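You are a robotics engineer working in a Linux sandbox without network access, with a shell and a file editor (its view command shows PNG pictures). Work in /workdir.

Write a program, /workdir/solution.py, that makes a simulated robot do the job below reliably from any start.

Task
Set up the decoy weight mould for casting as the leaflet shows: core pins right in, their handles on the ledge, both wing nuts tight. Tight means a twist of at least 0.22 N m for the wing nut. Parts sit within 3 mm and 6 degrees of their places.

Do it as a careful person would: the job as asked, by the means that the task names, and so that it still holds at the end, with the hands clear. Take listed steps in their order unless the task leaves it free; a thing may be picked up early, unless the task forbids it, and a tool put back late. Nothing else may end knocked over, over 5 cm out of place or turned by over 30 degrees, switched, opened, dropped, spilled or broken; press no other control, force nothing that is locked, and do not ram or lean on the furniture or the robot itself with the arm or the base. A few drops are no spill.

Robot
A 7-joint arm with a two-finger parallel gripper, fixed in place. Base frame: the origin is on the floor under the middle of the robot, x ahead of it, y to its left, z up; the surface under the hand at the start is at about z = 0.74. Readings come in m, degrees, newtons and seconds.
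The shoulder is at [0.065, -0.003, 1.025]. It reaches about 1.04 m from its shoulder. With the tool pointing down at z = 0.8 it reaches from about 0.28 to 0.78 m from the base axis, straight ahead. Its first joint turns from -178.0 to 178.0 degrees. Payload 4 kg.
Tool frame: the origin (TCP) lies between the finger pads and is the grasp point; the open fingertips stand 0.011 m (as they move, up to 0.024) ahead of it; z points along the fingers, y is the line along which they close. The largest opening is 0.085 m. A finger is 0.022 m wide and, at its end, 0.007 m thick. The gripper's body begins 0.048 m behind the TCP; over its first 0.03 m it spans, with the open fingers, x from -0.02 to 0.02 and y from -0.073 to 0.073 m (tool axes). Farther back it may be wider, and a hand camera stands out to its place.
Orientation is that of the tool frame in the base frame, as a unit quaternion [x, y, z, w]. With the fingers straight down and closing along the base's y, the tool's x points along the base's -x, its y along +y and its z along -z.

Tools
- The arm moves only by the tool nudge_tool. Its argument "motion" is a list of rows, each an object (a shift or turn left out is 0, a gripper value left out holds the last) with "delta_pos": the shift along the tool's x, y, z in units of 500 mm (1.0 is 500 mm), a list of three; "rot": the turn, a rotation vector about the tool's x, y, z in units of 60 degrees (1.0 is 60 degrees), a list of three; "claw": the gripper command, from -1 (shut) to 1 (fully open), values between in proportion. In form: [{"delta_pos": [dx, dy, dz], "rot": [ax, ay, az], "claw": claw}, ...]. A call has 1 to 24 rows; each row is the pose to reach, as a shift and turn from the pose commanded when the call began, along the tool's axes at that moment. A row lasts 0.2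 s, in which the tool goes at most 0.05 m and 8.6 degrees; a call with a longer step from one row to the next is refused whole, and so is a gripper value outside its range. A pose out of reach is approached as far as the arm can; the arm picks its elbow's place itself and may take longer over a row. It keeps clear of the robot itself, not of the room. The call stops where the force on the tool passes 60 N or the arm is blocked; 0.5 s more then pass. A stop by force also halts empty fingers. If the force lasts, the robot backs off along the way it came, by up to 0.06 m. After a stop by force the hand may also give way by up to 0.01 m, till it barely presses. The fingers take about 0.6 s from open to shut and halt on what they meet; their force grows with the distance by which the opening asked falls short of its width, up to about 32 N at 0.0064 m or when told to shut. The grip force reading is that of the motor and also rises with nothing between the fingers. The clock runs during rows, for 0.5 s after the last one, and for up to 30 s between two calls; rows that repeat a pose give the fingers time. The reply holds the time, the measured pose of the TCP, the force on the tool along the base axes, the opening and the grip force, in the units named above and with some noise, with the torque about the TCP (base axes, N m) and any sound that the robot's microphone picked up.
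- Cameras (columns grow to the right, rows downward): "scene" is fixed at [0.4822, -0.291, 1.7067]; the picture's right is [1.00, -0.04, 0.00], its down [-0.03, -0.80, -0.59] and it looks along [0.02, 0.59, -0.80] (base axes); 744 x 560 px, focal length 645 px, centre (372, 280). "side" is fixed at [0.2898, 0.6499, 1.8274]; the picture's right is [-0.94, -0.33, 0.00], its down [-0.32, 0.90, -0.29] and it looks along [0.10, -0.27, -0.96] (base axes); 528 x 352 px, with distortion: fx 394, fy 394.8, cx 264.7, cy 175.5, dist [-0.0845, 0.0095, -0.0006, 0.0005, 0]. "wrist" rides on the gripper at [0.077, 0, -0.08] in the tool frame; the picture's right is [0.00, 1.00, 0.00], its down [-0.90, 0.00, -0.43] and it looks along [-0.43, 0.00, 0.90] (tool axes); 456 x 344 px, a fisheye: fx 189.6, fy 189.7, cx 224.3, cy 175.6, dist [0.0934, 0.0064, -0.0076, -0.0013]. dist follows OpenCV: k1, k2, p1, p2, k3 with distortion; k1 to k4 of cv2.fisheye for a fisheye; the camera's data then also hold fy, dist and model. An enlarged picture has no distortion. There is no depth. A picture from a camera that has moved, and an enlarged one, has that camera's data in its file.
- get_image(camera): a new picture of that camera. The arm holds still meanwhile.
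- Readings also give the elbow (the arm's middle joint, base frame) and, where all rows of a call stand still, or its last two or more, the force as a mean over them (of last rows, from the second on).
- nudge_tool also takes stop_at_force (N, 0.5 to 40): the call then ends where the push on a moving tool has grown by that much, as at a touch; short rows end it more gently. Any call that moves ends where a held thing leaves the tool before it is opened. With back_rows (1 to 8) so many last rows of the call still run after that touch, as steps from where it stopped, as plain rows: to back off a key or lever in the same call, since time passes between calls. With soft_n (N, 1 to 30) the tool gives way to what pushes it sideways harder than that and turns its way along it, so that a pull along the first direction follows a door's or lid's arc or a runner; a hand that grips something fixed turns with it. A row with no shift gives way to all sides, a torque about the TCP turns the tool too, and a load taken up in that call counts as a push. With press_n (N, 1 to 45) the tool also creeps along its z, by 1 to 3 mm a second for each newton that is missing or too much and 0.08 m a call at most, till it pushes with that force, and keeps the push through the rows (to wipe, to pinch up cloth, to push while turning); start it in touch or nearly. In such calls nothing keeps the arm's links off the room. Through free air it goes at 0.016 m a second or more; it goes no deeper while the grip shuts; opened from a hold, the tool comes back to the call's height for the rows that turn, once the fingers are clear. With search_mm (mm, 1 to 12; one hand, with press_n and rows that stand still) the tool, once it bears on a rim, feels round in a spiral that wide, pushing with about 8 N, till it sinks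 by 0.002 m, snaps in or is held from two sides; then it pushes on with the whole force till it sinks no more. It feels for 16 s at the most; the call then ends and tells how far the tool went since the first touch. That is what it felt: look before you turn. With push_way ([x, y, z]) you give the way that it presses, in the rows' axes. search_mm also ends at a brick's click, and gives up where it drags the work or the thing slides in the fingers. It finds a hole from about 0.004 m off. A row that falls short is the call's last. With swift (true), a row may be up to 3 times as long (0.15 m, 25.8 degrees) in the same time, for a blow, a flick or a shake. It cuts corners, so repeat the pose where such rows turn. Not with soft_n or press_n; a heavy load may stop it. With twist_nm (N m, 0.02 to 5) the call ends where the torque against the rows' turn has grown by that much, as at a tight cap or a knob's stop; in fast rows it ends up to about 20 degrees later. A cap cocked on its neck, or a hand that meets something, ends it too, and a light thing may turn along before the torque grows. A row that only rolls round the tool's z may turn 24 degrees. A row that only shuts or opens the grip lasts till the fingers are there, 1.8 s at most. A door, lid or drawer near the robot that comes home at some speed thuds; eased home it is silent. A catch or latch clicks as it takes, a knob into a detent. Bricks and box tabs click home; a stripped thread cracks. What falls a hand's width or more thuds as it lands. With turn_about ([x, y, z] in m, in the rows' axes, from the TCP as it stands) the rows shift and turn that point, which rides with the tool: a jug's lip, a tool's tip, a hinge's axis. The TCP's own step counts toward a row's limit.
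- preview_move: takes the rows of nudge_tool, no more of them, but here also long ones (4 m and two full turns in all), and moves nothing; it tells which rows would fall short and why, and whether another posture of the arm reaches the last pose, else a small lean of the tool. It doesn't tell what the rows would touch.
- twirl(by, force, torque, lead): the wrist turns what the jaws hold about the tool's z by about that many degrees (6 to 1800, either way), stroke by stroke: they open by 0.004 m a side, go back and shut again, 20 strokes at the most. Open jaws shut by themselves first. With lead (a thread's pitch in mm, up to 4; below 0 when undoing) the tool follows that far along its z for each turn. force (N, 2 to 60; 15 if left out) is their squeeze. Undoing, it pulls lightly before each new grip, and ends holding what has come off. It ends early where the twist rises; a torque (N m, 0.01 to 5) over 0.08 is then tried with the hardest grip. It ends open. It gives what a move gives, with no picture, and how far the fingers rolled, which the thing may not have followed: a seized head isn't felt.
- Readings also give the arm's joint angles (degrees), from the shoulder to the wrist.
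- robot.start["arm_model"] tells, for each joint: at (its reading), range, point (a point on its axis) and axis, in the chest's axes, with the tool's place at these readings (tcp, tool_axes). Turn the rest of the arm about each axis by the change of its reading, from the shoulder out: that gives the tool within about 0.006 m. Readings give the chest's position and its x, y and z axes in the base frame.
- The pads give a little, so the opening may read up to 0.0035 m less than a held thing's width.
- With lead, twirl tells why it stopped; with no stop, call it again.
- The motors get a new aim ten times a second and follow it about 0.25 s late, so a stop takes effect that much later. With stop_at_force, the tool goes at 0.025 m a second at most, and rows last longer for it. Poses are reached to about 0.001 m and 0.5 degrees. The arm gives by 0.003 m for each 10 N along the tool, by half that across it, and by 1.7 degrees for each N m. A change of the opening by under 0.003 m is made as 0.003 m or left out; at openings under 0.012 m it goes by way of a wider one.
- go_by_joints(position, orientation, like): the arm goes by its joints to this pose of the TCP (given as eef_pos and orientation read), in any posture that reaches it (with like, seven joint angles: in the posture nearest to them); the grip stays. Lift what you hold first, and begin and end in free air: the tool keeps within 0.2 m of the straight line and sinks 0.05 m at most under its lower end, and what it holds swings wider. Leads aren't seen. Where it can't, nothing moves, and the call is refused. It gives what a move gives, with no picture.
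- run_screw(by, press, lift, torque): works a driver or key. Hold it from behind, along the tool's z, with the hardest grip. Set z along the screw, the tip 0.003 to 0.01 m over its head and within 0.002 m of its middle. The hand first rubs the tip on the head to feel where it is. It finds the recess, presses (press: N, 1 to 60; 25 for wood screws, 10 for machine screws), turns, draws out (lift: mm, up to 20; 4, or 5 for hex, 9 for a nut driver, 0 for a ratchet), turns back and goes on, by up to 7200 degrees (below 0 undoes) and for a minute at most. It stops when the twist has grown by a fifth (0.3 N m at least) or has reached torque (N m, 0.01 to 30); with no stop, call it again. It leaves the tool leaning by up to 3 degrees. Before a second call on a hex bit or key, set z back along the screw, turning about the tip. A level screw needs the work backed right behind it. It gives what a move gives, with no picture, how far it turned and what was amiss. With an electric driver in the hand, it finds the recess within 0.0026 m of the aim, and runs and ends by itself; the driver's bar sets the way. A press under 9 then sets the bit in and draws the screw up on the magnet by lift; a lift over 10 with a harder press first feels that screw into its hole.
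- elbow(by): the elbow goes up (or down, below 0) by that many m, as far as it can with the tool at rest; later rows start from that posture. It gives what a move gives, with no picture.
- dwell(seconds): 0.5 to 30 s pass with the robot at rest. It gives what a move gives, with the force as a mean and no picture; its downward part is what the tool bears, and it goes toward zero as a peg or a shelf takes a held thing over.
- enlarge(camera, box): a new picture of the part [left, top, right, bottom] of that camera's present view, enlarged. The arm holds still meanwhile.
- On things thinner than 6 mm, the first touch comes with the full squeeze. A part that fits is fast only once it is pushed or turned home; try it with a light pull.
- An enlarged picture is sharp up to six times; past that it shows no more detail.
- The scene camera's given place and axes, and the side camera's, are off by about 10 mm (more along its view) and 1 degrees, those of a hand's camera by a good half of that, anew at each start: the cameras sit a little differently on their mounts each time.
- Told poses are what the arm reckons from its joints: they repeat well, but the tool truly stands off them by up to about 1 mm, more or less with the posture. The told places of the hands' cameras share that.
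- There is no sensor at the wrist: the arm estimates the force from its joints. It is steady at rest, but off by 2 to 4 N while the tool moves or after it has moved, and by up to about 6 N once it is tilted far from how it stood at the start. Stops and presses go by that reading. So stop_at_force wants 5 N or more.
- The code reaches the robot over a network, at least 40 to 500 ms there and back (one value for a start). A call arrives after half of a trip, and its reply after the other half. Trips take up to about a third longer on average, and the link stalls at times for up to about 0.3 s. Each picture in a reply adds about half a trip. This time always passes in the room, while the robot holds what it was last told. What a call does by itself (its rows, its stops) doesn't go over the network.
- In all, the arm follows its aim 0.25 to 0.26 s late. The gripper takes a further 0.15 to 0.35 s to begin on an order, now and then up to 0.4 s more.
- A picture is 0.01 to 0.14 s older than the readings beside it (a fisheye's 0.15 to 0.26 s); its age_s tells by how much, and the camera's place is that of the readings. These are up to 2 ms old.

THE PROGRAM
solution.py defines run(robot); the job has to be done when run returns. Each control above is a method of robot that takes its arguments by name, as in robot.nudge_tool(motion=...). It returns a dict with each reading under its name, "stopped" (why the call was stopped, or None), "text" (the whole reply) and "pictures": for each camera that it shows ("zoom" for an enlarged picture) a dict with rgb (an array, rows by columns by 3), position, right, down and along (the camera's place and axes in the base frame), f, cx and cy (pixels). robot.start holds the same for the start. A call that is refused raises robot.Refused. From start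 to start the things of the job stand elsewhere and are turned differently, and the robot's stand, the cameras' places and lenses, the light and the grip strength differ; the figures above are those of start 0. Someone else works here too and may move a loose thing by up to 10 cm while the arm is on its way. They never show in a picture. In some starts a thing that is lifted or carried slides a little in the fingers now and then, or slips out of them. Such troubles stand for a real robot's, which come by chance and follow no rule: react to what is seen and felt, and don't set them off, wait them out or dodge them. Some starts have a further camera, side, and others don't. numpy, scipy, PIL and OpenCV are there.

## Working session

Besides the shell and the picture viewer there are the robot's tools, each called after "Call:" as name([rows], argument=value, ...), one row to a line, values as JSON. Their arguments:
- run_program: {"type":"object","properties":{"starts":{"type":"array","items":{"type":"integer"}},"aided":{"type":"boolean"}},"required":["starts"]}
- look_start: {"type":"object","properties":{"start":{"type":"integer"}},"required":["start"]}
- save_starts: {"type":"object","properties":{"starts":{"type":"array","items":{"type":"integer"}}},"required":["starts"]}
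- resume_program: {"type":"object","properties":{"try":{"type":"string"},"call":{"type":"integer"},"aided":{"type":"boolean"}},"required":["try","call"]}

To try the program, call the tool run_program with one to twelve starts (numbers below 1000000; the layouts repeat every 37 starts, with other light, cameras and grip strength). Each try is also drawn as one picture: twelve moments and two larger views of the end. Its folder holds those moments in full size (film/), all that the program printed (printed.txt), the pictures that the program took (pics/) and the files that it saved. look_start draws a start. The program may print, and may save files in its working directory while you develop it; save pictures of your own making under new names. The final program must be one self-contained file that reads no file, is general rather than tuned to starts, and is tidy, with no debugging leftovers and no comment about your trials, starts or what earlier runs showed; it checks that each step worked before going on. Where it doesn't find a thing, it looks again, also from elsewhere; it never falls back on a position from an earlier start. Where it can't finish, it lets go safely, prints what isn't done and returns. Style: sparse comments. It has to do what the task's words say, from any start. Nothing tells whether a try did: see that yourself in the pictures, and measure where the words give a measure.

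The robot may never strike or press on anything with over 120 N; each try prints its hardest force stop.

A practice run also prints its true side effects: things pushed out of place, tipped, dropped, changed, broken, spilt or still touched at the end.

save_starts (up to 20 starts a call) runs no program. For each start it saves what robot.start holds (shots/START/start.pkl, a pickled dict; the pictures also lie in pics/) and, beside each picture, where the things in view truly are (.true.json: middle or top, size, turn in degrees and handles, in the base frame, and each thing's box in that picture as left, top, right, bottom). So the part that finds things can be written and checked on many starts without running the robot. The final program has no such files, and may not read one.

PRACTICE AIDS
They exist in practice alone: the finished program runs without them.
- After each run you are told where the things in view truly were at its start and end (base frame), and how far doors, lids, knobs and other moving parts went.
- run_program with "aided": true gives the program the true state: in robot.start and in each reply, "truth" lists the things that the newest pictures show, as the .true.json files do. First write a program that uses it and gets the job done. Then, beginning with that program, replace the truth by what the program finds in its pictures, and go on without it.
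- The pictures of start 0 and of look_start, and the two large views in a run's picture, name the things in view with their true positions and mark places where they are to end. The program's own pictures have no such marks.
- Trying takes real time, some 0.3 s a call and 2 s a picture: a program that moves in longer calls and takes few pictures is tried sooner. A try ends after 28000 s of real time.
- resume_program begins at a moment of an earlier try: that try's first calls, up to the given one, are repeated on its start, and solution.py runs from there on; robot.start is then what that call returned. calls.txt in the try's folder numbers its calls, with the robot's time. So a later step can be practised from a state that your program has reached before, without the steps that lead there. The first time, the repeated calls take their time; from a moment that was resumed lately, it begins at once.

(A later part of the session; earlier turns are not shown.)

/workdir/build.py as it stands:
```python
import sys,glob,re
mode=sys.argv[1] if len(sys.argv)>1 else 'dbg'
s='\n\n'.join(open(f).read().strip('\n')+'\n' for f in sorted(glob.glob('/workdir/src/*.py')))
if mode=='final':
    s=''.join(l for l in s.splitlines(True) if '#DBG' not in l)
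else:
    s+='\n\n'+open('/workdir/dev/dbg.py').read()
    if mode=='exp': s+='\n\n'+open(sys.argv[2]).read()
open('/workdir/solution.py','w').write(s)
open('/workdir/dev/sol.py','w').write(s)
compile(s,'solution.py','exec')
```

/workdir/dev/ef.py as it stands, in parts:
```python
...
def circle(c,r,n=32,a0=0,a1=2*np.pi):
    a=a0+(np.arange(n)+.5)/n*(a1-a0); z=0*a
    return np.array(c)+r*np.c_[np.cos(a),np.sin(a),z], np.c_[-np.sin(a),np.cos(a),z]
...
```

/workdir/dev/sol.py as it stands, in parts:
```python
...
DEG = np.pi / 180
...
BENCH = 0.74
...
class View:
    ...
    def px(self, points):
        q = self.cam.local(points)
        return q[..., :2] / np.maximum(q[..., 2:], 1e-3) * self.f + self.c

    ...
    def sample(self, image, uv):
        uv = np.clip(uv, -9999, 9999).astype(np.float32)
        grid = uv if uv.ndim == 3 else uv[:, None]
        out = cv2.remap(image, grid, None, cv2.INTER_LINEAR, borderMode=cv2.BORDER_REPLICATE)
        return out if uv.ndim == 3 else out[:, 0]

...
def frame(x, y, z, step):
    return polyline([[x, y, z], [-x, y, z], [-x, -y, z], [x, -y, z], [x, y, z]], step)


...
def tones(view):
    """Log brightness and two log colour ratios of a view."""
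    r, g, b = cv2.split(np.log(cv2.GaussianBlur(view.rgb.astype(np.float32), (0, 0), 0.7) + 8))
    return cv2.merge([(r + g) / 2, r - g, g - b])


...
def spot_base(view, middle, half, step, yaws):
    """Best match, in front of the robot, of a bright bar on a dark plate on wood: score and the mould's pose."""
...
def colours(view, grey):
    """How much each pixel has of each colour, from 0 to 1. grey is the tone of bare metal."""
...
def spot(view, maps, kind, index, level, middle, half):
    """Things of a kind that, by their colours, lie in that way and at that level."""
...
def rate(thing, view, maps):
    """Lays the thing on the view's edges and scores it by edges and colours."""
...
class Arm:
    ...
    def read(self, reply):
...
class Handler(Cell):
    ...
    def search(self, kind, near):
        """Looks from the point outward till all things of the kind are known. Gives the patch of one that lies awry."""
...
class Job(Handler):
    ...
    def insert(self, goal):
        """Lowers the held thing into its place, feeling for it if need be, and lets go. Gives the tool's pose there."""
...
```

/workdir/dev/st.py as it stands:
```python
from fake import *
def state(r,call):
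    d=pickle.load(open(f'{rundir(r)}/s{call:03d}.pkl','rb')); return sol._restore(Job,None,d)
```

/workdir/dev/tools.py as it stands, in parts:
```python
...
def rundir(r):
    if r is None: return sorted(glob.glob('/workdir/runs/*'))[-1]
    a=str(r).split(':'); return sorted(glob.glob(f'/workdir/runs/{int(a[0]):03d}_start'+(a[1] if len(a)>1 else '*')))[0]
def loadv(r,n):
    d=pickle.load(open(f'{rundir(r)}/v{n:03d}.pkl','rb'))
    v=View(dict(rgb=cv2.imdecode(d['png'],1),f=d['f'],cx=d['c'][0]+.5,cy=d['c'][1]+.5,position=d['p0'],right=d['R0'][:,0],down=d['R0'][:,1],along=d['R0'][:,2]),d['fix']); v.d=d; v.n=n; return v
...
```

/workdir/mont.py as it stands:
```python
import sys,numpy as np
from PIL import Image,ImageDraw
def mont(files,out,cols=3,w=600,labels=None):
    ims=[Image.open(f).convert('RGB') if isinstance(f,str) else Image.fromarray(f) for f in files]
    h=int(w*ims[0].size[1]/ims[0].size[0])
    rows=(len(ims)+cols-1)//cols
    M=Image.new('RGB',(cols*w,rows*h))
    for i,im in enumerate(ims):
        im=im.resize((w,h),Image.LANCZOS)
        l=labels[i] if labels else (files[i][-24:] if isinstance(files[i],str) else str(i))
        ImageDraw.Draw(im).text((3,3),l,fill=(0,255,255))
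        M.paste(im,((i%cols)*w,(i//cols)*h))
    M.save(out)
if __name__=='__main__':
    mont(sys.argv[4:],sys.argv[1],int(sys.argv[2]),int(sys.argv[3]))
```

Call:
run_program(starts=[305,346,298,308,342,334,348,349])

```text
start 305: the program ran to its end; ended at 33 s after 15 calls; force stops 0; side effects: none; picture: runs/039_start305/film.png
truly, at the start (base frame, m): guide pin middle [0.509, 0.533, 0.76], turned -60.0 degrees; guide pin middle [0.559, 0.446, 0.76], turned -60.0 degrees; core pin middle [0.252, 0.419, 0.748], turned -160.0 degrees; pouring cup middle [0.453, 0.207, 0.755], turned 112.0 degrees; core pin middle [0.354, 0.394, 0.748], turned -73.0 degrees; pouring cup middle [0.306, 0.568, 0.755], turned 30.0 degrees; core pin middle [0.413, 0.364, 0.748], turned -41.0 degrees; pouring cup middle [0.78, 0.292, 0.755], turned -141.0 degrees; core pin middle [0.455, 0.287, 0.748], turned -28.0 degrees; pouring cup middle [0.582, 0.19, 0.755], turned 79.0 degrees; mould top middle [0.97, 0.034, 0.751], turned -171.0 degrees; brass collar middle [0.829, 0.313, 0.744], turned -13.0 degrees; brass collar middle [0.616, 0.063, 0.744], turned -103.0 degrees; wing nut middle [0.704, -0.011, 0.75], turned 144.0 degrees; wing nut middle [0.714, 0.047, 0.75], turned -32.0 degrees
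truly, at the end (base frame, m): guide pin middle [0.509, 0.533, 0.76], turned -60.0 degrees; guide pin middle [0.559, 0.446, 0.76], turned -60.0 degrees; core pin middle [0.252, 0.419, 0.748], turned -160.0 degrees; pouring cup middle [0.453, 0.207, 0.755], turned 112.0 degrees; core pin middle [0.354, 0.394, 0.748], turned -73.0 degrees; pouring cup middle [0.306, 0.568, 0.755], turned 30.0 degrees; core pin middle [0.413, 0.364, 0.748], turned -41.0 degrees; pouring cup middle [0.78, 0.292, 0.755], turned -141.0 degrees; core pin middle [0.455, 0.287, 0.748], turned -28.0 degrees; pouring cup middle [0.582, 0.19, 0.755], turned 79.0 degrees; mould top middle [0.97, 0.034, 0.751], turned -171.0 degrees; brass collar middle [0.829, 0.313, 0.744], turned -13.0 degrees; brass collar middle [0.616, 0.063, 0.744], turned -103.0 degrees; wing nut middle [0.704, -0.011, 0.75], turned 144.0 degrees; wing nut middle [0.714, 0.047, 0.75], turned -32.0 degrees; decoy weight mould leaflet middle [0.933, 0.434, 0.873], turned -43.0 degrees
[0.865 0.365 0.74 ] -42.9 [0.916 0.42  0.869]

start 346: the program ran to its end; ended at 29 s after 15 calls; force stops 0; side effects: none; picture: runs/039_start346/film.png
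truly, at the start (base frame, m): guide pin middle [0.38, 0.537, 0.76], turned -34.0 degrees; guide pin middle [0.463, 0.481, 0.76], turned -34.0 degrees; core pin middle [0.276, 0.511, 0.748], turned 63.0 degrees; pouring cup middle [0.576, 0.464, 0.755], turned 18.0 degrees; core pin middle [0.3, 0.406, 0.748], turned -20.0 degrees; pouring cup middle [0.535, 0.576, 0.755], turned 179.0 degrees; core pin middle [0.364, 0.383, 0.748], turned -38.0 degrees; pouring cup middle [0.526, 0.231, 0.755], turned -47.0 degrees; core pin middle [0.421, 0.264, 0.748], turned -13.0 degrees; pouring cup middle [0.489, 0.301, 0.755], turned -42.0 degrees; mould top middle [0.954, 0.085, 0.751], turned -56.0 degrees; brass collar middle [0.74, 0.164, 0.744], turned 66.0 degrees; brass collar middle [0.628, 0.159, 0.744], turned 174.0 degrees; wing nut middle [0.587, 0.129, 0.75], turned 156.0 degrees; wing nut middle [0.727, 0.054, 0.75], turned -89.0 degrees
truly, at the end (base frame, m): guide pin middle [0.38, 0.537, 0.76], turned -34.0 degrees; guide pin middle [0.463, 0.481, 0.76], turned -34.0 degrees; core pin middle [0.276, 0.511, 0.748], turned 63.0 degrees; pouring cup middle [0.576, 0.464, 0.755], turned 18.0 degrees; core pin middle [0.3, 0.406, 0.748], turned -20.0 degrees; pouring cup middle [0.535, 0.576, 0.755], turned 179.0 degrees; core pin middle [0.364, 0.383, 0.748], turned -38.0 degrees; pouring cup middle [0.526, 0.231, 0.755], turned -47.0 degrees; core pin middle [0.421, 0.264, 0.748], turned -13.0 degrees; pouring cup middle [0.489, 0.301, 0.755], turned -42.0 degrees; mould top middle [0.954, 0.085, 0.751], turned -56.0 degrees; brass collar middle [0.74, 0.164, 0.744], turned 66.0 degrees; brass collar middle [0.628, 0.159, 0.744], turned 174.0 degrees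; wing nut middle [0.587, 0.129, 0.75], turned 156.0 degrees; wing nut middle [0.727, 0.054, 0.75], turned -89.0 degrees; decoy weight mould leaflet middle [0.834, 0.481, 0.873], turned -26.0 degrees
[0.79  0.394 0.741] -26.3 [0.823 0.461 0.87 ]

start 298: the program ran to its end; ended at 32 s after 16 calls; force stops 0; side effects: none; picture: runs/039_start298/film.png
truly, at the start (base frame, m): guide pin middle [0.475, 0.245, 0.756], turned -67.0 degrees; guide pin middle [0.54, 0.076, 0.76], turned -96.0 degrees; core pin middle [0.372, 0.314, 0.748], turned 134.0 degrees; pouring cup middle [0.508, 0.286, 0.755], turned -131.0 degrees; core pin middle [0.399, 0.212, 0.748], turned -147.0 degrees; pouring cup middle [0.604, -0.087, 0.755], turned 57.0 degrees; core pin middle [0.372, 0.12, 0.748], turned 59.0 degrees; pouring cup middle [0.342, -0.049, 0.755], turned -126.0 degrees; core pin middle [0.401, 0.022, 0.748], turned 56.0 degrees; pouring cup middle [0.526, -0.307, 0.755], turned 39.0 degrees; mould top middle [0.655, -0.473, 0.751], turned 8.0 degrees; brass collar middle [0.655, -0.036, 0.744], turned 8.0 degrees; brass collar middle [0.41, -0.484, 0.744], turned 93.0 degrees; wing nut middle [0.396, -0.339, 0.75], turned 119.0 degrees; wing nut middle [0.464, -0.525, 0.75], turned -53.0 degrees; pin block middle [0.567, 0.123, 0.746], turned -96.0 degrees
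truly, at the end (base frame, m): guide pin middle [0.475, 0.245, 0.756], turned -67.0 degrees; guide pin middle [0.54, 0.076, 0.76], turned -96.0 degrees; core pin middle [0.372, 0.314, 0.748], turned 134.0 degrees; pouring cup middle [0.508, 0.286, 0.755], turned -131.0 degrees; core pin middle [0.399, 0.212, 0.748], turned -147.0 degrees; pouring cup middle [0.604, -0.087, 0.755], turned 57.0 degrees; core pin middle [0.372, 0.12, 0.748], turned 59.0 degrees; pouring cup middle [0.342, -0.049, 0.755], turned -126.0 degrees; core pin middle [0.401, 0.022, 0.748], turned 56.0 degrees; pouring cup middle [0.526, -0.307, 0.755], turned 39.0 degrees; mould top middle [0.655, -0.473, 0.751], turned 8.0 degrees; brass collar middle [0.655, -0.036, 0.744], turned 8.0 degrees; brass collar middle [0.41, -0.484, 0.744], turned 93.0 degrees; wing nut middle [0.396, -0.339, 0.75], turned 119.0 degrees; wing nut middle [0.464, -0.525, 0.75], turned -53.0 degrees; decoy weight mould leaflet middle [0.805, -0.023, 0.873], turned -88.0 degrees
[ 0.705 -0.022  0.74 ] -89.0 [ 0.779 -0.021  0.869]

start 308: the program ran to its end; ended at 31 s after 16 calls; force stops 0; side effects: none; picture: runs/039_start308/film.png
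truly, at the start (base frame, m): guide pin middle [0.338, 0.621, 0.76], turned -45.0 degrees; guide pin middle [0.389, 0.446, 0.756], turned 109.0 degrees; core pin middle [0.191, 0.646, 0.748], turned 81.0 degrees; pouring cup middle [0.489, 0.638, 0.755], turned -7.0 degrees; core pin middle [0.243, 0.558, 0.748], turned -33.0 degrees; pouring cup middle [0.261, 0.696, 0.755], turned -37.0 degrees; core pin middle [0.287, 0.466, 0.748], turned -39.0 degrees; pouring cup middle [0.421, 0.702, 0.755], turned 93.0 degrees; core pin middle [0.377, 0.357, 0.748], turned -11.0 degrees; pouring cup middle [0.706, 0.254, 0.755], turned -111.0 degrees; mould top middle [0.844, 0.092, 0.751], turned 26.0 degrees; brass collar middle [0.801, 0.294, 0.744], turned -172.0 degrees; brass collar middle [0.531, 0.12, 0.744], turned -110.0 degrees; wing nut middle [0.484, 0.247, 0.75], turned -85.0 degrees; wing nut middle [0.694, 0.094, 0.75], turned -120.0 degrees
truly, at the end (base frame, m): guide pin middle [0.338, 0.621, 0.76], turned -45.0 degrees; guide pin middle [0.389, 0.446, 0.756], turned 109.0 degrees; core pin middle [0.191, 0.646, 0.748], turned 81.0 degrees; pouring cup middle [0.489, 0.638, 0.755], turned -7.0 degrees; core pin middle [0.243, 0.558, 0.748], turned -33.0 degrees; pouring cup middle [0.261, 0.696, 0.755], turned -37.0 degrees; core pin middle [0.287, 0.466, 0.748], turned -39.0 degrees; pouring cup middle [0.421, 0.702, 0.755], turned 93.0 degrees; core pin middle [0.377, 0.357, 0.748], turned -11.0 degrees; pouring cup middle [0.706, 0.254, 0.755], turned -111.0 degrees; mould top middle [0.844, 0.092, 0.751], turned 26.0 degrees; brass collar middle [0.801, 0.294, 0.744], turned -172.0 degrees; brass collar middle [0.531, 0.12, 0.744], turned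 -110.0 degrees; wing nut middle [0.484, 0.247, 0.75], turned -85.0 degrees; wing nut middle [0.694, 0.094, 0.75], turned -120.0 degrees; decoy weight mould leaflet middle [0.768, 0.618, 0.873], turned -51.0 degrees
[0.696 0.553 0.74 ] -51.0 [0.754 0.6   0.868]

start 342: the program ran to its end; ended at 37 s after 16 calls; force stops 0; side effects: none; picture: runs/039_start342/film.png
truly, at the start (base frame, m): guide pin middle [0.509, 0.533, 0.76], turned -60.0 degrees; guide pin middle [0.559, 0.446, 0.76], turned -60.0 degrees; core pin middle [0.252, 0.419, 0.748], turned -160.0 degrees; pouring cup middle [0.453, 0.207, 0.755], turned 112.0 degrees; core pin middle [0.354, 0.394, 0.748], turned -73.0 degrees; pouring cup middle [0.306, 0.568, 0.755], turned 30.0 degrees; core pin middle [0.413, 0.364, 0.748], turned -41.0 degrees; pouring cup middle [0.78, 0.292, 0.755], turned -141.0 degrees; core pin middle [0.455, 0.287, 0.748], turned -28.0 degrees; pouring cup middle [0.582, 0.19, 0.755], turned 79.0 degrees; mould top middle [0.97, 0.034, 0.751], turned -171.0 degrees; brass collar middle [0.83, 0.313, 0.744], turned -13.0 degrees; brass collar middle [0.616, 0.063, 0.744], turned -103.0 degrees; wing nut middle [0.704, -0.011, 0.75], turned 144.0 degrees; wing nut middle [0.714, 0.046, 0.75], turned -32.0 degrees
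truly, at the end (base frame, m): guide pin middle [0.509, 0.533, 0.76], turned -60.0 degrees; guide pin middle [0.559, 0.446, 0.76], turned -60.0 degrees; core pin middle [0.252, 0.419, 0.748], turned -160.0 degrees; pouring cup middle [0.453, 0.207, 0.755], turned 112.0 degrees; core pin middle [0.354, 0.394, 0.748], turned -73.0 degrees; pouring cup middle [0.306, 0.568, 0.755], turned 30.0 degrees; core pin middle [0.413, 0.364, 0.748], turned -41.0 degrees; pouring cup middle [0.78, 0.292, 0.755], turned -141.0 degrees; core pin middle [0.455, 0.287, 0.748], turned -28.0 degrees; pouring cup middle [0.582, 0.19, 0.755], turned 79.0 degrees; mould top middle [0.97, 0.034, 0.751], turned -171.0 degrees; brass collar middle [0.83, 0.313, 0.744], turned -13.0 degrees; brass collar middle [0.616, 0.063, 0.744], turned -103.0 degrees; wing nut middle [0.704, -0.011, 0.75], turned 144.0 degrees; wing nut middle [0.714, 0.046, 0.75], turned -32.0 degrees; decoy weight mould leaflet middle [0.933, 0.434, 0.873], turned -43.0 degrees
[0.867 0.365 0.739] -42.8 [0.917 0.42  0.868]

start 334: the program ran to its end; ended at 30 s after 15 calls; force stops 0; side effects: none; picture: runs/039_start334/film.png
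truly, at the start (base frame, m): guide pin middle [0.396, 0.608, 0.756], turned 163.0 degrees; guide pin middle [0.533, 0.508, 0.756], turned 131.0 degrees; core pin middle [0.177, 0.576, 0.748], turned 118.0 degrees; pouring cup middle [0.28, 0.388, 0.755], turned 141.0 degrees; core pin middle [0.217, 0.433, 0.748], turned -25.0 degrees; pouring cup middle [0.63, 0.389, 0.755], turned 67.0 degrees; core pin middle [0.328, 0.427, 0.748], turned 39.0 degrees; pouring cup middle [0.349, 0.752, 0.755], turned 15.0 degrees; core pin middle [0.39, 0.265, 0.748], turned 64.0 degrees; pouring cup middle [0.511, 0.187, 0.755], turned 74.0 degrees; mould top middle [0.816, 0.112, 0.751], turned 121.0 degrees; brass collar middle [0.8, 0.328, 0.744], turned 65.0 degrees; brass collar middle [0.614, 0.141, 0.744], turned 52.0 degrees; wing nut middle [0.62, 0.073, 0.75], turned -134.0 degrees; wing nut middle [0.575, 0.101, 0.75], turned -75.0 degrees
truly, at the end (base frame, m): guide pin middle [0.396, 0.608, 0.756], turned 163.0 degrees; guide pin middle [0.533, 0.508, 0.756], turned 131.0 degrees; core pin middle [0.177, 0.576, 0.748], turned 118.0 degrees; pouring cup middle [0.28, 0.388, 0.755], turned 141.0 degrees; core pin middle [0.217, 0.433, 0.748], turned -25.0 degrees; pouring cup middle [0.63, 0.389, 0.755], turned 67.0 degrees; core pin middle [0.328, 0.427, 0.748], turned 39.0 degrees; pouring cup middle [0.349, 0.752, 0.755], turned 15.0 degrees; core pin middle [0.39, 0.265, 0.748], turned 64.0 degrees; pouring cup middle [0.511, 0.187, 0.755], turned 74.0 degrees; mould top middle [0.816, 0.112, 0.751], turned 121.0 degrees; brass collar middle [0.8, 0.328, 0.744], turned 65.0 degrees; brass collar middle [0.614, 0.141, 0.744], turned 52.0 degrees; wing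 nut middle [0.62, 0.073, 0.75], turned -134.0 degrees; wing nut middle [0.575, 0.101, 0.75], turned -75.0 degrees; decoy weight mould leaflet middle [0.679, 0.576, 0.873], turned -47.0 degrees
[0.606 0.513 0.74 ] -47.5 [0.661 0.563 0.869]

start 348: the program ran to its end; ended at 30 s after 15 calls; force stops 0; side effects: none; picture: runs/039_start348/film.png
truly, at the start (base frame, m): guide pin middle [0.488, 0.086, 0.76], turned -94.0 degrees; guide pin middle [0.452, -0.062, 0.756], turned 151.0 degrees; core pin middle [0.362, 0.127, 0.748], turned -68.0 degrees; pouring cup middle [0.351, 0.205, 0.755], turned 94.0 degrees; core pin middle [0.397, 0.066, 0.748], turned -91.0 degrees; pouring cup middle [0.644, -0.019, 0.755], turned -154.0 degrees; core pin middle [0.369, -0.024, 0.748], turned -122.0 degrees; pouring cup middle [0.64, -0.147, 0.755], turned -66.0 degrees; core pin middle [0.392, -0.115, 0.748], turned -83.0 degrees; pouring cup middle [0.628, -0.234, 0.755], turned -110.0 degrees; mould top middle [0.568, -0.656, 0.751], turned -146.0 degrees; brass collar middle [0.561, -0.481, 0.744], turned -167.0 degrees; brass collar middle [0.404, -0.439, 0.744], turned 26.0 degrees; wing nut middle [0.371, -0.515, 0.75], turned 76.0 degrees; wing nut middle [0.438, -0.621, 0.75], turned 96.0 degrees; pin block middle [0.507, 0.035, 0.746], turned -94.0 degrees
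truly, at the end (base frame, m): guide pin middle [0.488, 0.086, 0.76], turned -94.0 degrees; guide pin middle [0.452, -0.062, 0.756], turned 151.0 degrees; core pin middle [0.362, 0.127, 0.748], turned -68.0 degrees; pouring cup middle [0.351, 0.205, 0.755], turned 94.0 degrees; core pin middle [0.397, 0.066, 0.748], turned -91.0 degrees; pouring cup middle [0.644, -0.019, 0.755], turned -154.0 degrees; core pin middle [0.369, -0.024, 0.748], turned -122.0 degrees; pouring cup middle [0.64, -0.147, 0.755], turned -66.0 degrees; core pin middle [0.392, -0.115, 0.748], turned -83.0 degrees; pouring cup middle [0.628, -0.234, 0.755], turned -110.0 degrees; mould top middle [0.568, -0.656, 0.751], turned -146.0 degrees; brass collar middle [0.561, -0.481, 0.744], turned -167.0 degrees; brass collar middle [0.404, -0.439, 0.744], turned 26.0 degrees; wing nut middle [0.371, -0.515, 0.75], turned 76.0 degrees; wing nut middle [0.438, -0.621, 0.75], turned 96.0 degrees; decoy weight mould leaflet middle [0.809, -0.156, 0.873], turned -85.0 degrees
[ 0.712 -0.159  0.74 ] -85.8 [ 0.786 -0.154  0.868]

start 349: the program ran to its end; ended at 34 s after 16 calls; force stops 0; side effects: none; picture: runs/039_start349/film.png
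truly, at the start (base frame, m): guide pin middle [0.326, 0.58, 0.76], turned -37.0 degrees; guide pin middle [0.631, 0.458, 0.756], turned 25.0 degrees; core pin middle [0.239, 0.589, 0.748], turned -129.0 degrees; pouring cup middle [0.189, 0.472, 0.755], turned 10.0 degrees; core pin middle [0.299, 0.445, 0.748], turned -44.0 degrees; pouring cup middle [0.575, 0.495, 0.755], turned 170.0 degrees; core pin middle [0.34, 0.409, 0.748], turned -31.0 degrees; pouring cup middle [0.263, 0.695, 0.755], turned -146.0 degrees; core pin middle [0.408, 0.323, 0.748], turned -135.0 degrees; pouring cup middle [0.454, 0.371, 0.755], turned 115.0 degrees; mould top middle [0.545, 0.222, 0.751], turned -21.0 degrees; brass collar middle [0.781, 0.202, 0.744], turned 29.0 degrees; brass collar middle [0.682, 0.137, 0.744], turned 104.0 degrees; wing nut middle [0.631, 0.057, 0.75], turned -94.0 degrees; wing nut middle [0.749, 0.039, 0.75], turned 94.0 degrees; pin block middle [0.379, 0.568, 0.746], turned -37.0 degrees
truly, at the end (base frame, m): guide pin middle [0.326, 0.58, 0.76], turned -37.0 degrees; guide pin middle [0.631, 0.458, 0.756], turned 25.0 degrees; core pin middle [0.239, 0.589, 0.748], turned -129.0 degrees; pouring cup middle [0.189, 0.472, 0.755], turned 10.0 degrees; core pin middle [0.299, 0.445, 0.748], turned -44.0 degrees; pouring cup middle [0.575, 0.495, 0.755], turned 170.0 degrees; core pin middle [0.34, 0.409, 0.748], turned -31.0 degrees; pouring cup middle [0.263, 0.695, 0.755], turned -146.0 degrees; core pin middle [0.408, 0.323, 0.748], turned -135.0 degrees; pouring cup middle [0.454, 0.371, 0.755], turned 115.0 degrees; mould top middle [0.545, 0.222, 0.751], turned -21.0 degrees; brass collar middle [0.781, 0.202, 0.744], turned 29.0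 degrees; brass collar middle [0.682, 0.137, 0.744], turned 104.0 degrees; wing nut middle [0.631, 0.057, 0.75], turned -94.0 degrees; wing nut middle [0.749, 0.039, 0.75], turned 94.0 degrees; decoy weight mould leaflet middle [0.767, 0.566, 0.873], turned -58.0 degrees
[0.683 0.518 0.74 ] -57.7 [0.745 0.558 0.869]
```

```bash
cd /workdir && grep -h "leaflet" runs/039_start*/say.txt; ls runs/039_start305 runs/039_start305/pics | head -40; python3 - <<'EOF'
import sys,glob; sys.path.insert(0,'/workdir')
import mont,cv2
fs=[sorted(glob.glob(d+'/m*.*')+glob.glob(d+'/*mark*'))[-1:] for d in sorted(glob.glob('/workdir/runs/039_start*'))]
print(fs)
EOF
cat dev/show.py
```

```text
[c16 t32 r24] leaflet 6 0.55444205 [0.7052,-0.0221,0.74] -88.99 was [0.0067,-0.0142,-0.]
[c15 t33 r23] leaflet 6 0.6856956 [0.8652,0.3653,0.7401] -42.9 was [-0.0299,-0.0187,-0.]
[c16 t30 r24] leaflet 6 0.6929235 [0.6965,0.5534,0.7395] -51.04 was [0.0209,-0.,0.]
[c15 t29 r22] leaflet 6 0.6786053 [0.606,0.5132,0.7401] -47.52 was [-0.0262,-0.0138,0.]
[c16 t36 r26] leaflet 6 0.72346604 [0.8669,0.3655,0.7395] -42.81 was [0.0316,-0.0093,0.]
[c15 t29 r22] leaflet 6 0.7728883 [0.79,0.394,0.741] -26.26 was [0.0318,-0.013,0.]
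[c15 t30 r22] leaflet 6 0.65384007 [0.7118,-0.159,0.7395] -85.79 was [0.0089,-0.0025,0.]
[c16 t33 r25] leaflet 6 0.7289473 [0.6826,0.5178,0.74] -57.66 was [0.0039,-0.0002,-0.]
runs/039_start305:
calls.txt
e006.pkl
film
film.png
pics
printed.txt
say.txt
solution.py
v001.pkl
v002.pkl
v003.pkl
v004.pkl
v005.pkl
v006.pkl

runs/039_start305/pics:
000_scene.json
000_scene.png
000_side.json
000_side.png
000_wrist.json
000_wrist.png
003_zoom.json
003_zoom.png
005_zoom.json
005_zoom.png
008_zoom.json
008_zoom.png
011_zoom.json
011_zoom.png
013_zoom.json
013_zoom.png
017_zoom.json
017_zoom.png
019_zoom.json
019_zoom.png
[[], [], [], [], [], [], [], []]
from st import *
import os
r=sys.argv[1]; cols=int(sys.argv[2]); ids=[]
for a in sys.argv[3:]: ids+=list(range(int(a.split('-')[0]),int(a.split('-')[-1])+1))
ims=[]
for n in ids:
    v=loadv(r,n); f=rundir(r)+'/e%03d.pkl'%n
    if os.path.exists(f):
        E=pickle.load(open(f,'rb')); ims.append(dots(v,E[::len(E)//150+1]))
    else: ims.append(v.rgb)
mont.mont(ims,'/workdir/m1.png',cols,min(400,1400//cols),labels=list(map(str,ids)))
```

```bash
cd /workdir/dev && python3 - <<'EOF'
from st import *
ims=[]
for s in (305,346,298,308,342,334,348,349):
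    v=loadv(f'39:{s}',6); E=pickle.load(open(rundir(f'39:{s}')+'/e006.pkl','rb')); im=v.rgb.copy()
    for u in v.px(E[:,:3]): cv2.circle(im,tuple(np.clip(u,-5000,5000).astype(int)),5,(0,0,255),-1)
    ims.append(im)
mont.mont(ims,'/workdir/m1.png',4,350)
EOF
```

```text
(no output)
```

View /workdir/m1.png

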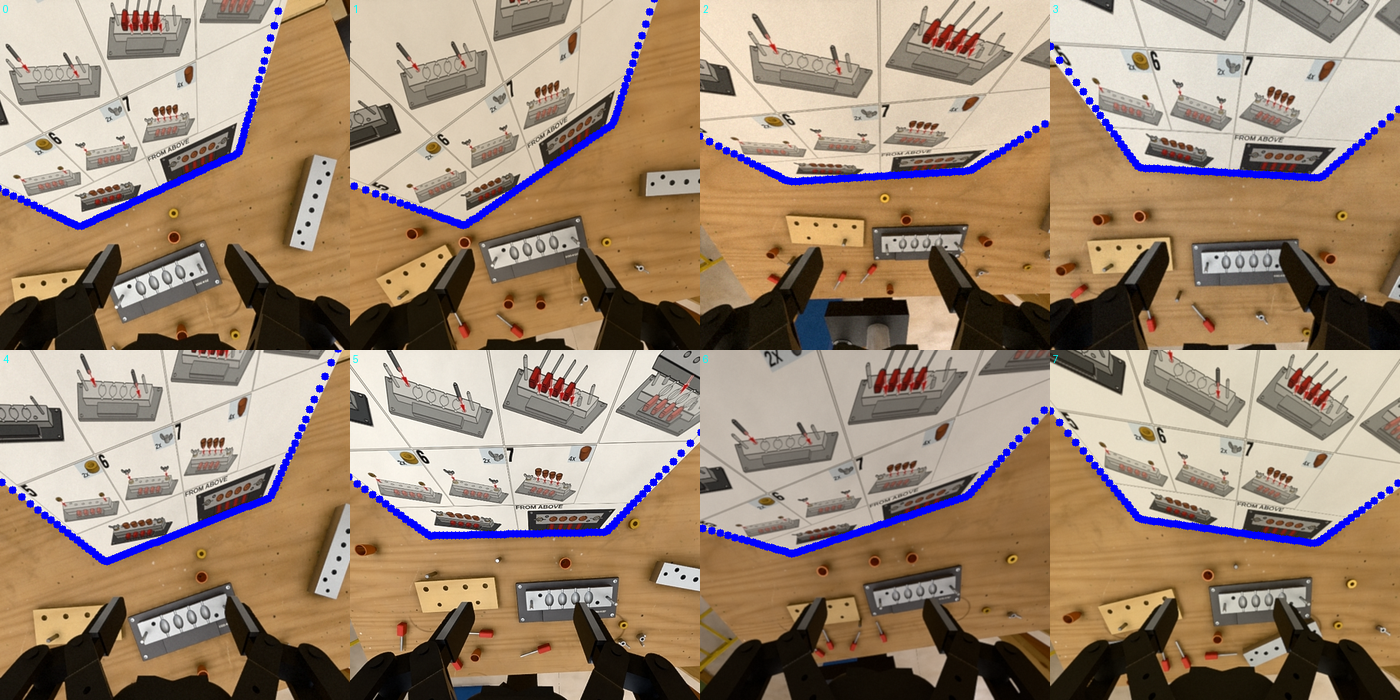

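```bash
cd /workdir && python3 build.py && cat > /tmp/nn.py <<'EOF'
import sys; sys.path.insert(0,'/workdir/dev')
from t_lying import *
import re, multiprocessing as mp
def true_grey(r):
    L=[l for l in open(rundir(r)+'/say.txt') if 'base view' in l]
    v=loadv(r,len(L)); p=np.array(eval(L[-1].split('] ')[-1]))
    sc,pose=spot_base(v,p,.16,.002,np.arange(0,360,3)*DEG)
    return np.median(v.sample(tones(v),v.px(pose(frame(0.1,0.021,0,0.01)[:,:3]))),0)
def work(a):
    r,ns=a; g=true_grey(r); out=[]
    if ns is None:
        L=open(rundir(r)+'/say.txt').read().split('\n'); ns=[]
        for i,l in enumerate(L):
            if re.search(r'STATE wing nut \d rest [12]',l):
                ns.append(int(re.search(r'scan (\d+)',[x for x in L[:i] if '] scan' in x][-1]).group(1)))
    for n in ns:
        v=loadv(r,n); maps=colours(v,g); p=v.d['point']
        T=[t for k in (1,2) for t in spot(v,maps,Nut,k,BENCH,p,.04 if a[1] is None else v.d['half'])]
        for t in T: rate(t,v,maps)
        out.append(round(float(max([t.score for t in T]+[0])),2))
    return r,out
with mp.Pool(2) as P:
    for o in P.map(work,[('38:305',[9,10,76,77,79,80,85,89,96,98])]+[(r,None) for r in ('33:222','33:227','33:228','33:232','33:240','34:228','34:229','34:232','34:240')]): print(o)
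EOF
python3 /tmp/nn.py
```

```text
('38:305', [1.29, 1.18, 1.33, 1.37, 1.39, 1.25, 1.39, 1.3, 1.2, 1.3])
('33:222', [1.63])
('33:227', [1.54, 1.58, 1.61, 1.6, 1.6, 1.65, 1.61, 1.54, 1.63, 1.6, 1.53, 1.63, 1.58, 1.58])
('33:228', [1.71, 1.72])
('33:232', [])
('33:240', [])
('34:228', [])
('34:229', [1.57, 1.7, 1.63, 1.65, 1.64, 1.72, 1.62, 1.68])
('34:232', [])
('34:240', [])
```

```bash
cd /workdir && python3 build.py && cp -r src /tmp/src_bak8 && tail -5 solution.py
```

```text
    _STATE['n'] = d['n']; _STATE['calls'] = d['calls']
    return c
def _tick():
    _STATE['calls'] += 1; _STATE['own'] = _STATE.get('own', 0) + 1
    if _STATE['own'] > _STATE.get('budget', 800): raise SystemError('debug budget used up')
```

Call:
run_program(starts=[305,308,333,334,336,337,340,349])

```text
start 305: the program ran to its end; ended at 956 s after 466 calls; force stops 0; side effects: none; picture: runs/040_start305/film.png
truly, at the start (base frame, m): guide pin middle [0.509, 0.533, 0.76], turned -60.0 degrees; guide pin middle [0.559, 0.446, 0.76], turned -60.0 degrees; core pin middle [0.252, 0.419, 0.748], turned -160.0 degrees; pouring cup middle [0.453, 0.207, 0.755], turned 112.0 degrees; core pin middle [0.354, 0.394, 0.748], turned -73.0 degrees; pouring cup middle [0.306, 0.568, 0.755], turned 30.0 degrees; core pin middle [0.413, 0.364, 0.748], turned -41.0 degrees; pouring cup middle [0.78, 0.292, 0.755], turned -141.0 degrees; core pin middle [0.455, 0.287, 0.748], turned -28.0 degrees; pouring cup middle [0.582, 0.19, 0.755], turned 79.0 degrees; mould top middle [0.97, 0.034, 0.751], turned -171.0 degrees; brass collar middle [0.829, 0.313, 0.744], turned -13.0 degrees; brass collar middle [0.616, 0.063, 0.744], turned -103.0 degrees; wing nut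 middle [0.704, -0.011, 0.75], turned 144.0 degrees; wing nut middle [0.714, 0.047, 0.75], turned -32.0 degrees
truly, at the end (base frame, m): guide pin middle [0.719, 0.224, 0.766], turned -105.0 degrees; core pin middle [0.693, 0.229, 0.766], turned -45.0 degrees; pouring cup middle [0.691, 0.272, 0.794], turned 51.0 degrees; core pin middle [0.662, 0.243, 0.766], turned -44.0 degrees; pouring cup middle [0.713, 0.249, 0.794], turned -52.0 degrees; core pin middle [0.649, 0.275, 0.766], turned -45.0 degrees; pouring cup middle [0.645, 0.316, 0.794], turned -127.0 degrees; core pin middle [0.622, 0.293, 0.766], turned -42.0 degrees; pouring cup middle [0.668, 0.294, 0.794], turned 35.0 degrees; mould top middle [0.679, 0.283, 0.777], turned 135.0 degrees; brass collar middle [0.614, 0.348, 0.792], turned 2.0 degrees; brass collar middle [0.744, 0.218, 0.792], turned -89.0 degrees; wing nut middle [0.744, 0.218, 0.806], turned -83.0 degrees; wing nut middle [0.614, 0.348, 0.806], turned 100.0 degrees; pin block middle [0.553, 0.5, 0.746], turned -60.0 degrees; decoy weight mould leaflet middle [0.933, 0.434, 0.873], turned -43.0 degrees
The mould is set up.

start 308: the program ran to its end; ended at 902 s after 475 calls; force stops 0; side effects: none; picture: runs/040_start308/film.png
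truly, at the start (base frame, m): guide pin middle [0.338, 0.621, 0.76], turned -45.0 degrees; guide pin middle [0.389, 0.446, 0.756], turned 109.0 degrees; core pin middle [0.191, 0.646, 0.748], turned 81.0 degrees; pouring cup middle [0.489, 0.638, 0.755], turned -7.0 degrees; core pin middle [0.243, 0.558, 0.748], turned -33.0 degrees; pouring cup middle [0.261, 0.696, 0.755], turned -37.0 degrees; core pin middle [0.287, 0.466, 0.748], turned -39.0 degrees; pouring cup middle [0.421, 0.702, 0.755], turned 93.0 degrees; core pin middle [0.377, 0.357, 0.748], turned -11.0 degrees; pouring cup middle [0.706, 0.254, 0.755], turned -111.0 degrees; mould top middle [0.844, 0.092, 0.751], turned 26.0 degrees; brass collar middle [0.801, 0.294, 0.744], turned -172.0 degrees; brass collar middle [0.531, 0.12, 0.744], turned -110.0 degrees; wing nut middle [0.484, 0.247, 0.75], turned -85.0 degrees; wing nut middle [0.694, 0.094, 0.75], turned -120.0 degrees
truly, at the end (base frame, m): guide pin middle [0.612, 0.33, 0.766], turned -75.0 degrees; guide pin middle [0.533, 0.449, 0.766], turned 81.0 degrees; core pin middle [0.594, 0.343, 0.766], turned -45.0 degrees; pouring cup middle [0.539, 0.423, 0.794], turned -67.0 degrees; core pin middle [0.572, 0.366, 0.766], turned -45.0 degrees; pouring cup middle [0.607, 0.355, 0.794], turned -142.0 degrees; core pin middle [0.549, 0.388, 0.766], turned -46.0 degrees; pouring cup middle [0.585, 0.378, 0.794], turned 2.0 degrees; core pin middle [0.527, 0.411, 0.766], turned -45.0 degrees; pouring cup middle [0.562, 0.401, 0.794], turned -155.0 degrees; mould top middle [0.573, 0.389, 0.777], turned -44.0 degrees; brass collar middle [0.507, 0.454, 0.792], turned -142.0 degrees; brass collar middle [0.638, 0.325, 0.792], turned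 -100.0 degrees; wing nut middle [0.508, 0.454, 0.806], turned -39.0 degrees; wing nut middle [0.638, 0.324, 0.806], turned -79.0 degrees; decoy weight mould leaflet middle [0.768, 0.618, 0.873], turned -51.0 degrees
The mould is set up.

start 333: the program ran to its end; ended at 1054 s after 501 calls; force stops 0; side effects: none; picture: runs/040_start333/film.png
truly, at the start (base frame, m): guide pin middle [0.295, 0.581, 0.76], turned -44.0 degrees; guide pin middle [0.367, 0.511, 0.76], turned -44.0 degrees; core pin middle [0.169, 0.59, 0.748], turned 38.0 degrees; pouring cup middle [0.463, 0.556, 0.755], turned 3.0 degrees; core pin middle [0.227, 0.51, 0.748], turned 173.0 degrees; pouring cup middle [0.526, 0.652, 0.755], turned -75.0 degrees; core pin middle [0.27, 0.417, 0.748], turned 137.0 degrees; pouring cup middle [0.605, 0.422, 0.755], turned -33.0 degrees; core pin middle [0.312, 0.344, 0.748], turned -45.0 degrees; pouring cup middle [0.363, 0.697, 0.755], turned -158.0 degrees; mould top middle [0.839, 0.154, 0.751], turned 109.0 degrees; brass collar middle [0.66, 0.397, 0.744], turned -163.0 degrees; brass collar middle [0.557, 0.098, 0.744], turned -126.0 degrees; wing nut middle [0.583, 0.164, 0.75], turned -171.0 degrees; wing nut middle [0.645, 0.014, 0.75], turned 89.0 degrees; pin block middle [0.347, 0.562, 0.746], turned -44.0 degrees
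truly, at the end (base frame, m): guide pin middle [0.577, 0.295, 0.766], turned -88.0 degrees; core pin middle [0.536, 0.33, 0.766], turned -46.0 degrees; pouring cup middle [0.526, 0.365, 0.794], turned -72.0 degrees; core pin middle [0.559, 0.308, 0.766], turned -45.0 degrees; pouring cup middle [0.549, 0.343, 0.794], turned -141.0 degrees; core pin middle [0.513, 0.353, 0.766], turned -46.0 degrees; pouring cup middle [0.504, 0.388, 0.794], turned -51.0 degrees; core pin middle [0.491, 0.376, 0.766], turned -46.0 degrees; pouring cup middle [0.572, 0.32, 0.794], turned 115.0 degrees; mould top middle [0.537, 0.354, 0.777], turned 135.0 degrees; brass collar middle [0.473, 0.419, 0.792], turned -149.0 degrees; brass collar middle [0.602, 0.29, 0.792], turned -110.0 degrees; wing nut middle [0.472, 0.419, 0.806], turned -54.0 degrees; wing nut middle [0.602, 0.289, 0.806], turned 109.0 degrees; decoy weight mould leaflet middle [0.768, 0.507, 0.873], turned -49.0 degrees; pin block middle [0.347, 0.562, 0.746], turned -44.0 degrees
The mould is set up.

start 334: the program ran to its end; ended at 906 s after 472 calls; force stops 0; side effects: none; picture: runs/040_start334/film.png
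truly, at the start (base frame, m): guide pin middle [0.396, 0.608, 0.756], turned 163.0 degrees; guide pin middle [0.533, 0.508, 0.756], turned 131.0 degrees; core pin middle [0.177, 0.576, 0.748], turned 118.0 degrees; pouring cup middle [0.28, 0.388, 0.755], turned 141.0 degrees; core pin middle [0.217, 0.433, 0.748], turned -25.0 degrees; pouring cup middle [0.63, 0.389, 0.755], turned 67.0 degrees; core pin middle [0.328, 0.427, 0.748], turned 39.0 degrees; pouring cup middle [0.349, 0.752, 0.755], turned 15.0 degrees; core pin middle [0.39, 0.265, 0.748], turned 64.0 degrees; pouring cup middle [0.511, 0.187, 0.755], turned 74.0 degrees; mould top middle [0.816, 0.112, 0.751], turned 121.0 degrees; brass collar middle [0.8, 0.328, 0.744], turned 65.0 degrees; brass collar middle [0.614, 0.141, 0.744], turned 52.0 degrees; wing nut middle [0.62, 0.073, 0.75], turned -134.0 degrees; wing nut middle [0.575, 0.101, 0.75], turned -75.0 degrees
truly, at the end (base frame, m): guide pin middle [0.612, 0.259, 0.766], turned 148.0 degrees; core pin middle [0.595, 0.272, 0.766], turned -45.0 degrees; pouring cup middle [0.585, 0.308, 0.794], turned 51.0 degrees; core pin middle [0.572, 0.295, 0.766], turned -46.0 degrees; pouring cup middle [0.54, 0.352, 0.794], turned 66.0 degrees; core pin middle [0.549, 0.317, 0.766], turned -46.0 degrees; pouring cup middle [0.607, 0.285, 0.794], turned -91.0 degrees; core pin middle [0.526, 0.34, 0.766], turned -46.0 degrees; pouring cup middle [0.562, 0.33, 0.794], turned 29.0 degrees; mould top middle [0.573, 0.318, 0.777], turned -45.0 degrees; brass collar middle [0.638, 0.253, 0.792], turned 49.0 degrees; brass collar middle [0.507, 0.383, 0.792], turned 67.0 degrees; wing nut middle [0.638, 0.253, 0.806], turned -77.0 degrees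; wing nut middle [0.508, 0.383, 0.806], turned 117.0 degrees; decoy weight mould leaflet middle [0.679, 0.576, 0.873], turned -47.0 degrees; pin block middle [0.389, 0.53, 0.746], turned -45.0 degrees
The mould is set up.

start 336: the program ran to its end; ended at 951 s after 488 calls; force stops 0; side effects: none; picture: runs/040_start336/film.png
truly, at the start (base frame, m): guide pin middle [0.334, 0.509, 0.76], turned -50.0 degrees; guide pin middle [0.398, 0.432, 0.76], turned -50.0 degrees; core pin middle [0.193, 0.461, 0.748], turned 103.0 degrees; pouring cup middle [0.188, 0.581, 0.755], turned -173.0 degrees; core pin middle [0.266, 0.431, 0.748], turned -35.0 degrees; pouring cup middle [0.507, 0.633, 0.755], turned -115.0 degrees; core pin middle [0.281, 0.374, 0.748], turned -38.0 degrees; pouring cup middle [0.63, 0.39, 0.755], turned -73.0 degrees; core pin middle [0.332, 0.321, 0.748], turned 1.0 degrees; pouring cup middle [0.424, 0.589, 0.755], turned -75.0 degrees; mould top middle [0.861, 0.062, 0.751], turned -133.0 degrees; brass collar middle [0.507, 0.218, 0.744], turned -21.0 degrees; brass collar middle [0.391, 0.219, 0.744], turned -60.0 degrees; wing nut middle [0.618, 0.106, 0.75], turned -155.0 degrees; wing nut middle [0.678, 0.053, 0.75], turned 170.0 degrees; pin block middle [0.383, 0.485, 0.746], turned -50.0 degrees
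truly, at the end (base frame, m): guide pin middle [0.612, 0.259, 0.766], turned -85.0 degrees; core pin middle [0.571, 0.295, 0.766], turned -45.0 degrees; pouring cup middle [0.606, 0.285, 0.794], turned 82.0 degrees; core pin middle [0.593, 0.272, 0.766], turned -45.0 degrees; pouring cup middle [0.583, 0.307, 0.794], turned 156.0 degrees; core pin middle [0.549, 0.318, 0.766], turned -45.0 degrees; pouring cup middle [0.538, 0.352, 0.794], turned -89.0 degrees; core pin middle [0.526, 0.34, 0.766], turned -45.0 degrees; pouring cup middle [0.561, 0.33, 0.794], turned -165.0 degrees; mould top middle [0.572, 0.319, 0.777], turned 135.0 degrees; brass collar middle [0.508, 0.384, 0.792], turned -6.0 degrees; brass collar middle [0.637, 0.254, 0.792], turned -30.0 degrees; wing nut middle [0.508, 0.383, 0.806], turned -57.0 degrees; wing nut middle [0.638, 0.253, 0.806], turned -74.0 degrees; pin block middle [0.383, 0.485, 0.746], turned -50.0 degrees; decoy weight mould leaflet middle [0.8, 0.525, 0.873], turned -47.0 degrees
The mould is set up.

start 337: the program ran to its end; ended at 1112 s after 511 calls; force stops 0; side effects: none; picture: runs/040_start337/film.png
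truly, at the start (base frame, m): guide pin middle [0.338, 0.48, 0.76], turned -45.0 degrees; guide pin middle [0.409, 0.409, 0.76], turned -45.0 degrees; core pin middle [0.193, 0.389, 0.748], turned 170.0 degrees; pouring cup middle [0.264, 0.44, 0.755], turned 141.0 degrees; core pin middle [0.242, 0.327, 0.748], turned -42.0 degrees; pouring cup middle [0.568, 0.366, 0.755], turned -18.0 degrees; core pin middle [0.292, 0.294, 0.748], turned -49.0 degrees; pouring cup middle [0.247, 0.571, 0.755], turned -67.0 degrees; core pin middle [0.363, 0.223, 0.748], turned -15.0 degrees; pouring cup middle [0.485, 0.581, 0.755], turned -119.0 degrees; mould top middle [0.884, 0.037, 0.751], turned 33.0 degrees; brass collar middle [0.621, -0.114, 0.744], turned 51.0 degrees; brass collar middle [0.421, 0.18, 0.744], turned 93.0 degrees; wing nut middle [0.566, 0.045, 0.75], turned -25.0 degrees; wing nut middle [0.779, 0.08, 0.75], turned 81.0 degrees; pin block middle [0.389, 0.46, 0.746], turned -45.0 degrees
truly, at the end (base frame, m): guide pin middle [0.612, 0.188, 0.766], turned -83.0 degrees; core pin middle [0.594, 0.202, 0.766], turned -45.0 degrees; pouring cup middle [0.583, 0.236, 0.794], turned 37.0 degrees; core pin middle [0.571, 0.225, 0.766], turned -45.0 degrees; pouring cup middle [0.539, 0.282, 0.794], turned -33.0 degrees; core pin middle [0.549, 0.247, 0.766], turned -45.0 degrees; pouring cup middle [0.606, 0.214, 0.794], turned -179.0 degrees; core pin middle [0.526, 0.27, 0.766], turned -45.0 degrees; pouring cup middle [0.561, 0.259, 0.794], turned 151.0 degrees; mould top middle [0.572, 0.248, 0.777], turned -45.0 degrees; brass collar middle [0.638, 0.183, 0.792], turned 72.0 degrees; brass collar middle [0.508, 0.314, 0.792], turned 93.0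 degrees; wing nut middle [0.508, 0.313, 0.806], turned 129.0 degrees; wing nut middle [0.638, 0.183, 0.806], turned 88.0 degrees; decoy weight mould leaflet middle [0.789, 0.449, 0.873], turned -46.0 degrees; pin block middle [0.389, 0.46, 0.746], turned -45.0 degrees
The mould is set up.

start 340: the program ran to its end; ended at 996 s after 543 calls; force stops 0; side effects: none; picture: runs/040_start340/film.png
truly, at the start (base frame, m): guide pin middle [0.401, 0.569, 0.76], turned -58.0 degrees; guide pin middle [0.391, 0.23, 0.756], turned 35.0 degrees; core pin middle [0.146, 0.473, 0.748], turned 101.0 degrees; pouring cup middle [0.739, 0.264, 0.755], turned -36.0 degrees; core pin middle [0.248, 0.442, 0.748], turned 174.0 degrees; pouring cup middle [0.598, 0.458, 0.755], turned 61.0 degrees; core pin middle [0.438, 0.344, 0.748], turned -34.0 degrees; pouring cup middle [0.091, 0.415, 0.755], turned 11.0 degrees; core pin middle [0.395, 0.392, 0.748], turned -17.0 degrees; pouring cup middle [0.457, 0.212, 0.755], turned 47.0 degrees; mould top middle [0.818, 0.098, 0.751], turned -78.0 degrees; brass collar middle [0.646, -0.124, 0.744], turned -96.0 degrees; brass collar middle [0.689, 0.289, 0.744], turned 40.0 degrees; wing nut middle [0.554, -0.012, 0.75], turned 136.0 degrees; wing nut middle [0.704, -0.03, 0.75], turned 65.0 degrees; pin block middle [0.446, 0.538, 0.746], turned -58.0 degrees
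truly, at the end (base frame, m): guide pin middle [0.612, 0.188, 0.766], turned -104.0 degrees; guide pin middle [0.533, 0.307, 0.766], turned 35.0 degrees; core pin middle [0.572, 0.224, 0.766], turned -45.0 degrees; pouring cup middle [0.562, 0.259, 0.794], turned -81.0 degrees; core pin middle [0.55, 0.247, 0.766], turned -46.0 degrees; pouring cup middle [0.585, 0.237, 0.794], turned 39.0 degrees; core pin middle [0.526, 0.269, 0.766], turned -45.0 degrees; pouring cup middle [0.608, 0.214, 0.794], turned -95.0 degrees; core pin middle [0.595, 0.202, 0.766], turned -45.0 degrees; pouring cup middle [0.539, 0.282, 0.794], turned 39.0 degrees; mould top middle [0.574, 0.248, 0.777], turned -45.0 degrees; brass collar middle [0.638, 0.183, 0.792], turned 40.0 degrees; brass collar middle [0.509, 0.313, 0.792], turned 40.0 degrees; wing nut middle [0.508, 0.313, 0.806], turned -55.0 degrees; wing nut middle [0.638, 0.182, 0.806], turned 98.0 degrees; decoy weight mould leaflet middle [0.812, 0.431, 0.873], turned -46.0 degrees
The mould is set up.

start 349: the program ran to its end; ended at 1013 s after 484 calls; force stops 0; side effects: none; picture: runs/040_start349/film.png
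truly, at the start (base frame, m): guide pin middle [0.326, 0.58, 0.76], turned -37.0 degrees; guide pin middle [0.631, 0.458, 0.756], turned 25.0 degrees; core pin middle [0.239, 0.589, 0.748], turned -129.0 degrees; pouring cup middle [0.189, 0.472, 0.755], turned 10.0 degrees; core pin middle [0.299, 0.445, 0.748], turned -44.0 degrees; pouring cup middle [0.575, 0.495, 0.755], turned 170.0 degrees; core pin middle [0.34, 0.409, 0.748], turned -31.0 degrees; pouring cup middle [0.263, 0.695, 0.755], turned -146.0 degrees; core pin middle [0.408, 0.323, 0.748], turned -135.0 degrees; pouring cup middle [0.454, 0.371, 0.755], turned 115.0 degrees; mould top middle [0.545, 0.222, 0.751], turned -21.0 degrees; brass collar middle [0.781, 0.202, 0.744], turned 29.0 degrees; brass collar middle [0.682, 0.137, 0.744], turned 104.0 degrees; wing nut middle [0.631, 0.057, 0.75], turned -94.0 degrees; wing nut middle [0.749, 0.039, 0.75], turned 94.0 degrees; pin block middle [0.379, 0.568, 0.746], turned -37.0 degrees
truly, at the end (base frame, m): guide pin middle [0.648, 0.295, 0.766], turned -72.0 degrees; core pin middle [0.63, 0.308, 0.766], turned -45.0 degrees; pouring cup middle [0.642, 0.32, 0.794], turned -97.0 degrees; core pin middle [0.607, 0.331, 0.766], turned -46.0 degrees; pouring cup middle [0.574, 0.388, 0.794], turned 126.0 degrees; core pin middle [0.585, 0.353, 0.766], turned -46.0 degrees; pouring cup middle [0.62, 0.343, 0.794], turned 109.0 degrees; core pin middle [0.562, 0.376, 0.766], turned -46.0 degrees; pouring cup middle [0.597, 0.366, 0.794], turned 39.0 degrees; mould top middle [0.608, 0.354, 0.777], turned -45.0 degrees; brass collar middle [0.673, 0.29, 0.792], turned 45.0 degrees; brass collar middle [0.543, 0.419, 0.792], turned 134.0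 degrees; wing nut middle [0.543, 0.419, 0.806], turned -38.0 degrees; wing nut middle [0.673, 0.288, 0.806], turned -101.0 degrees; decoy weight mould leaflet middle [0.767, 0.566, 0.873], turned -58.0 degrees; pin block middle [0.379, 0.568, 0.746], turned -37.0 degrees
The mould is set up.
```

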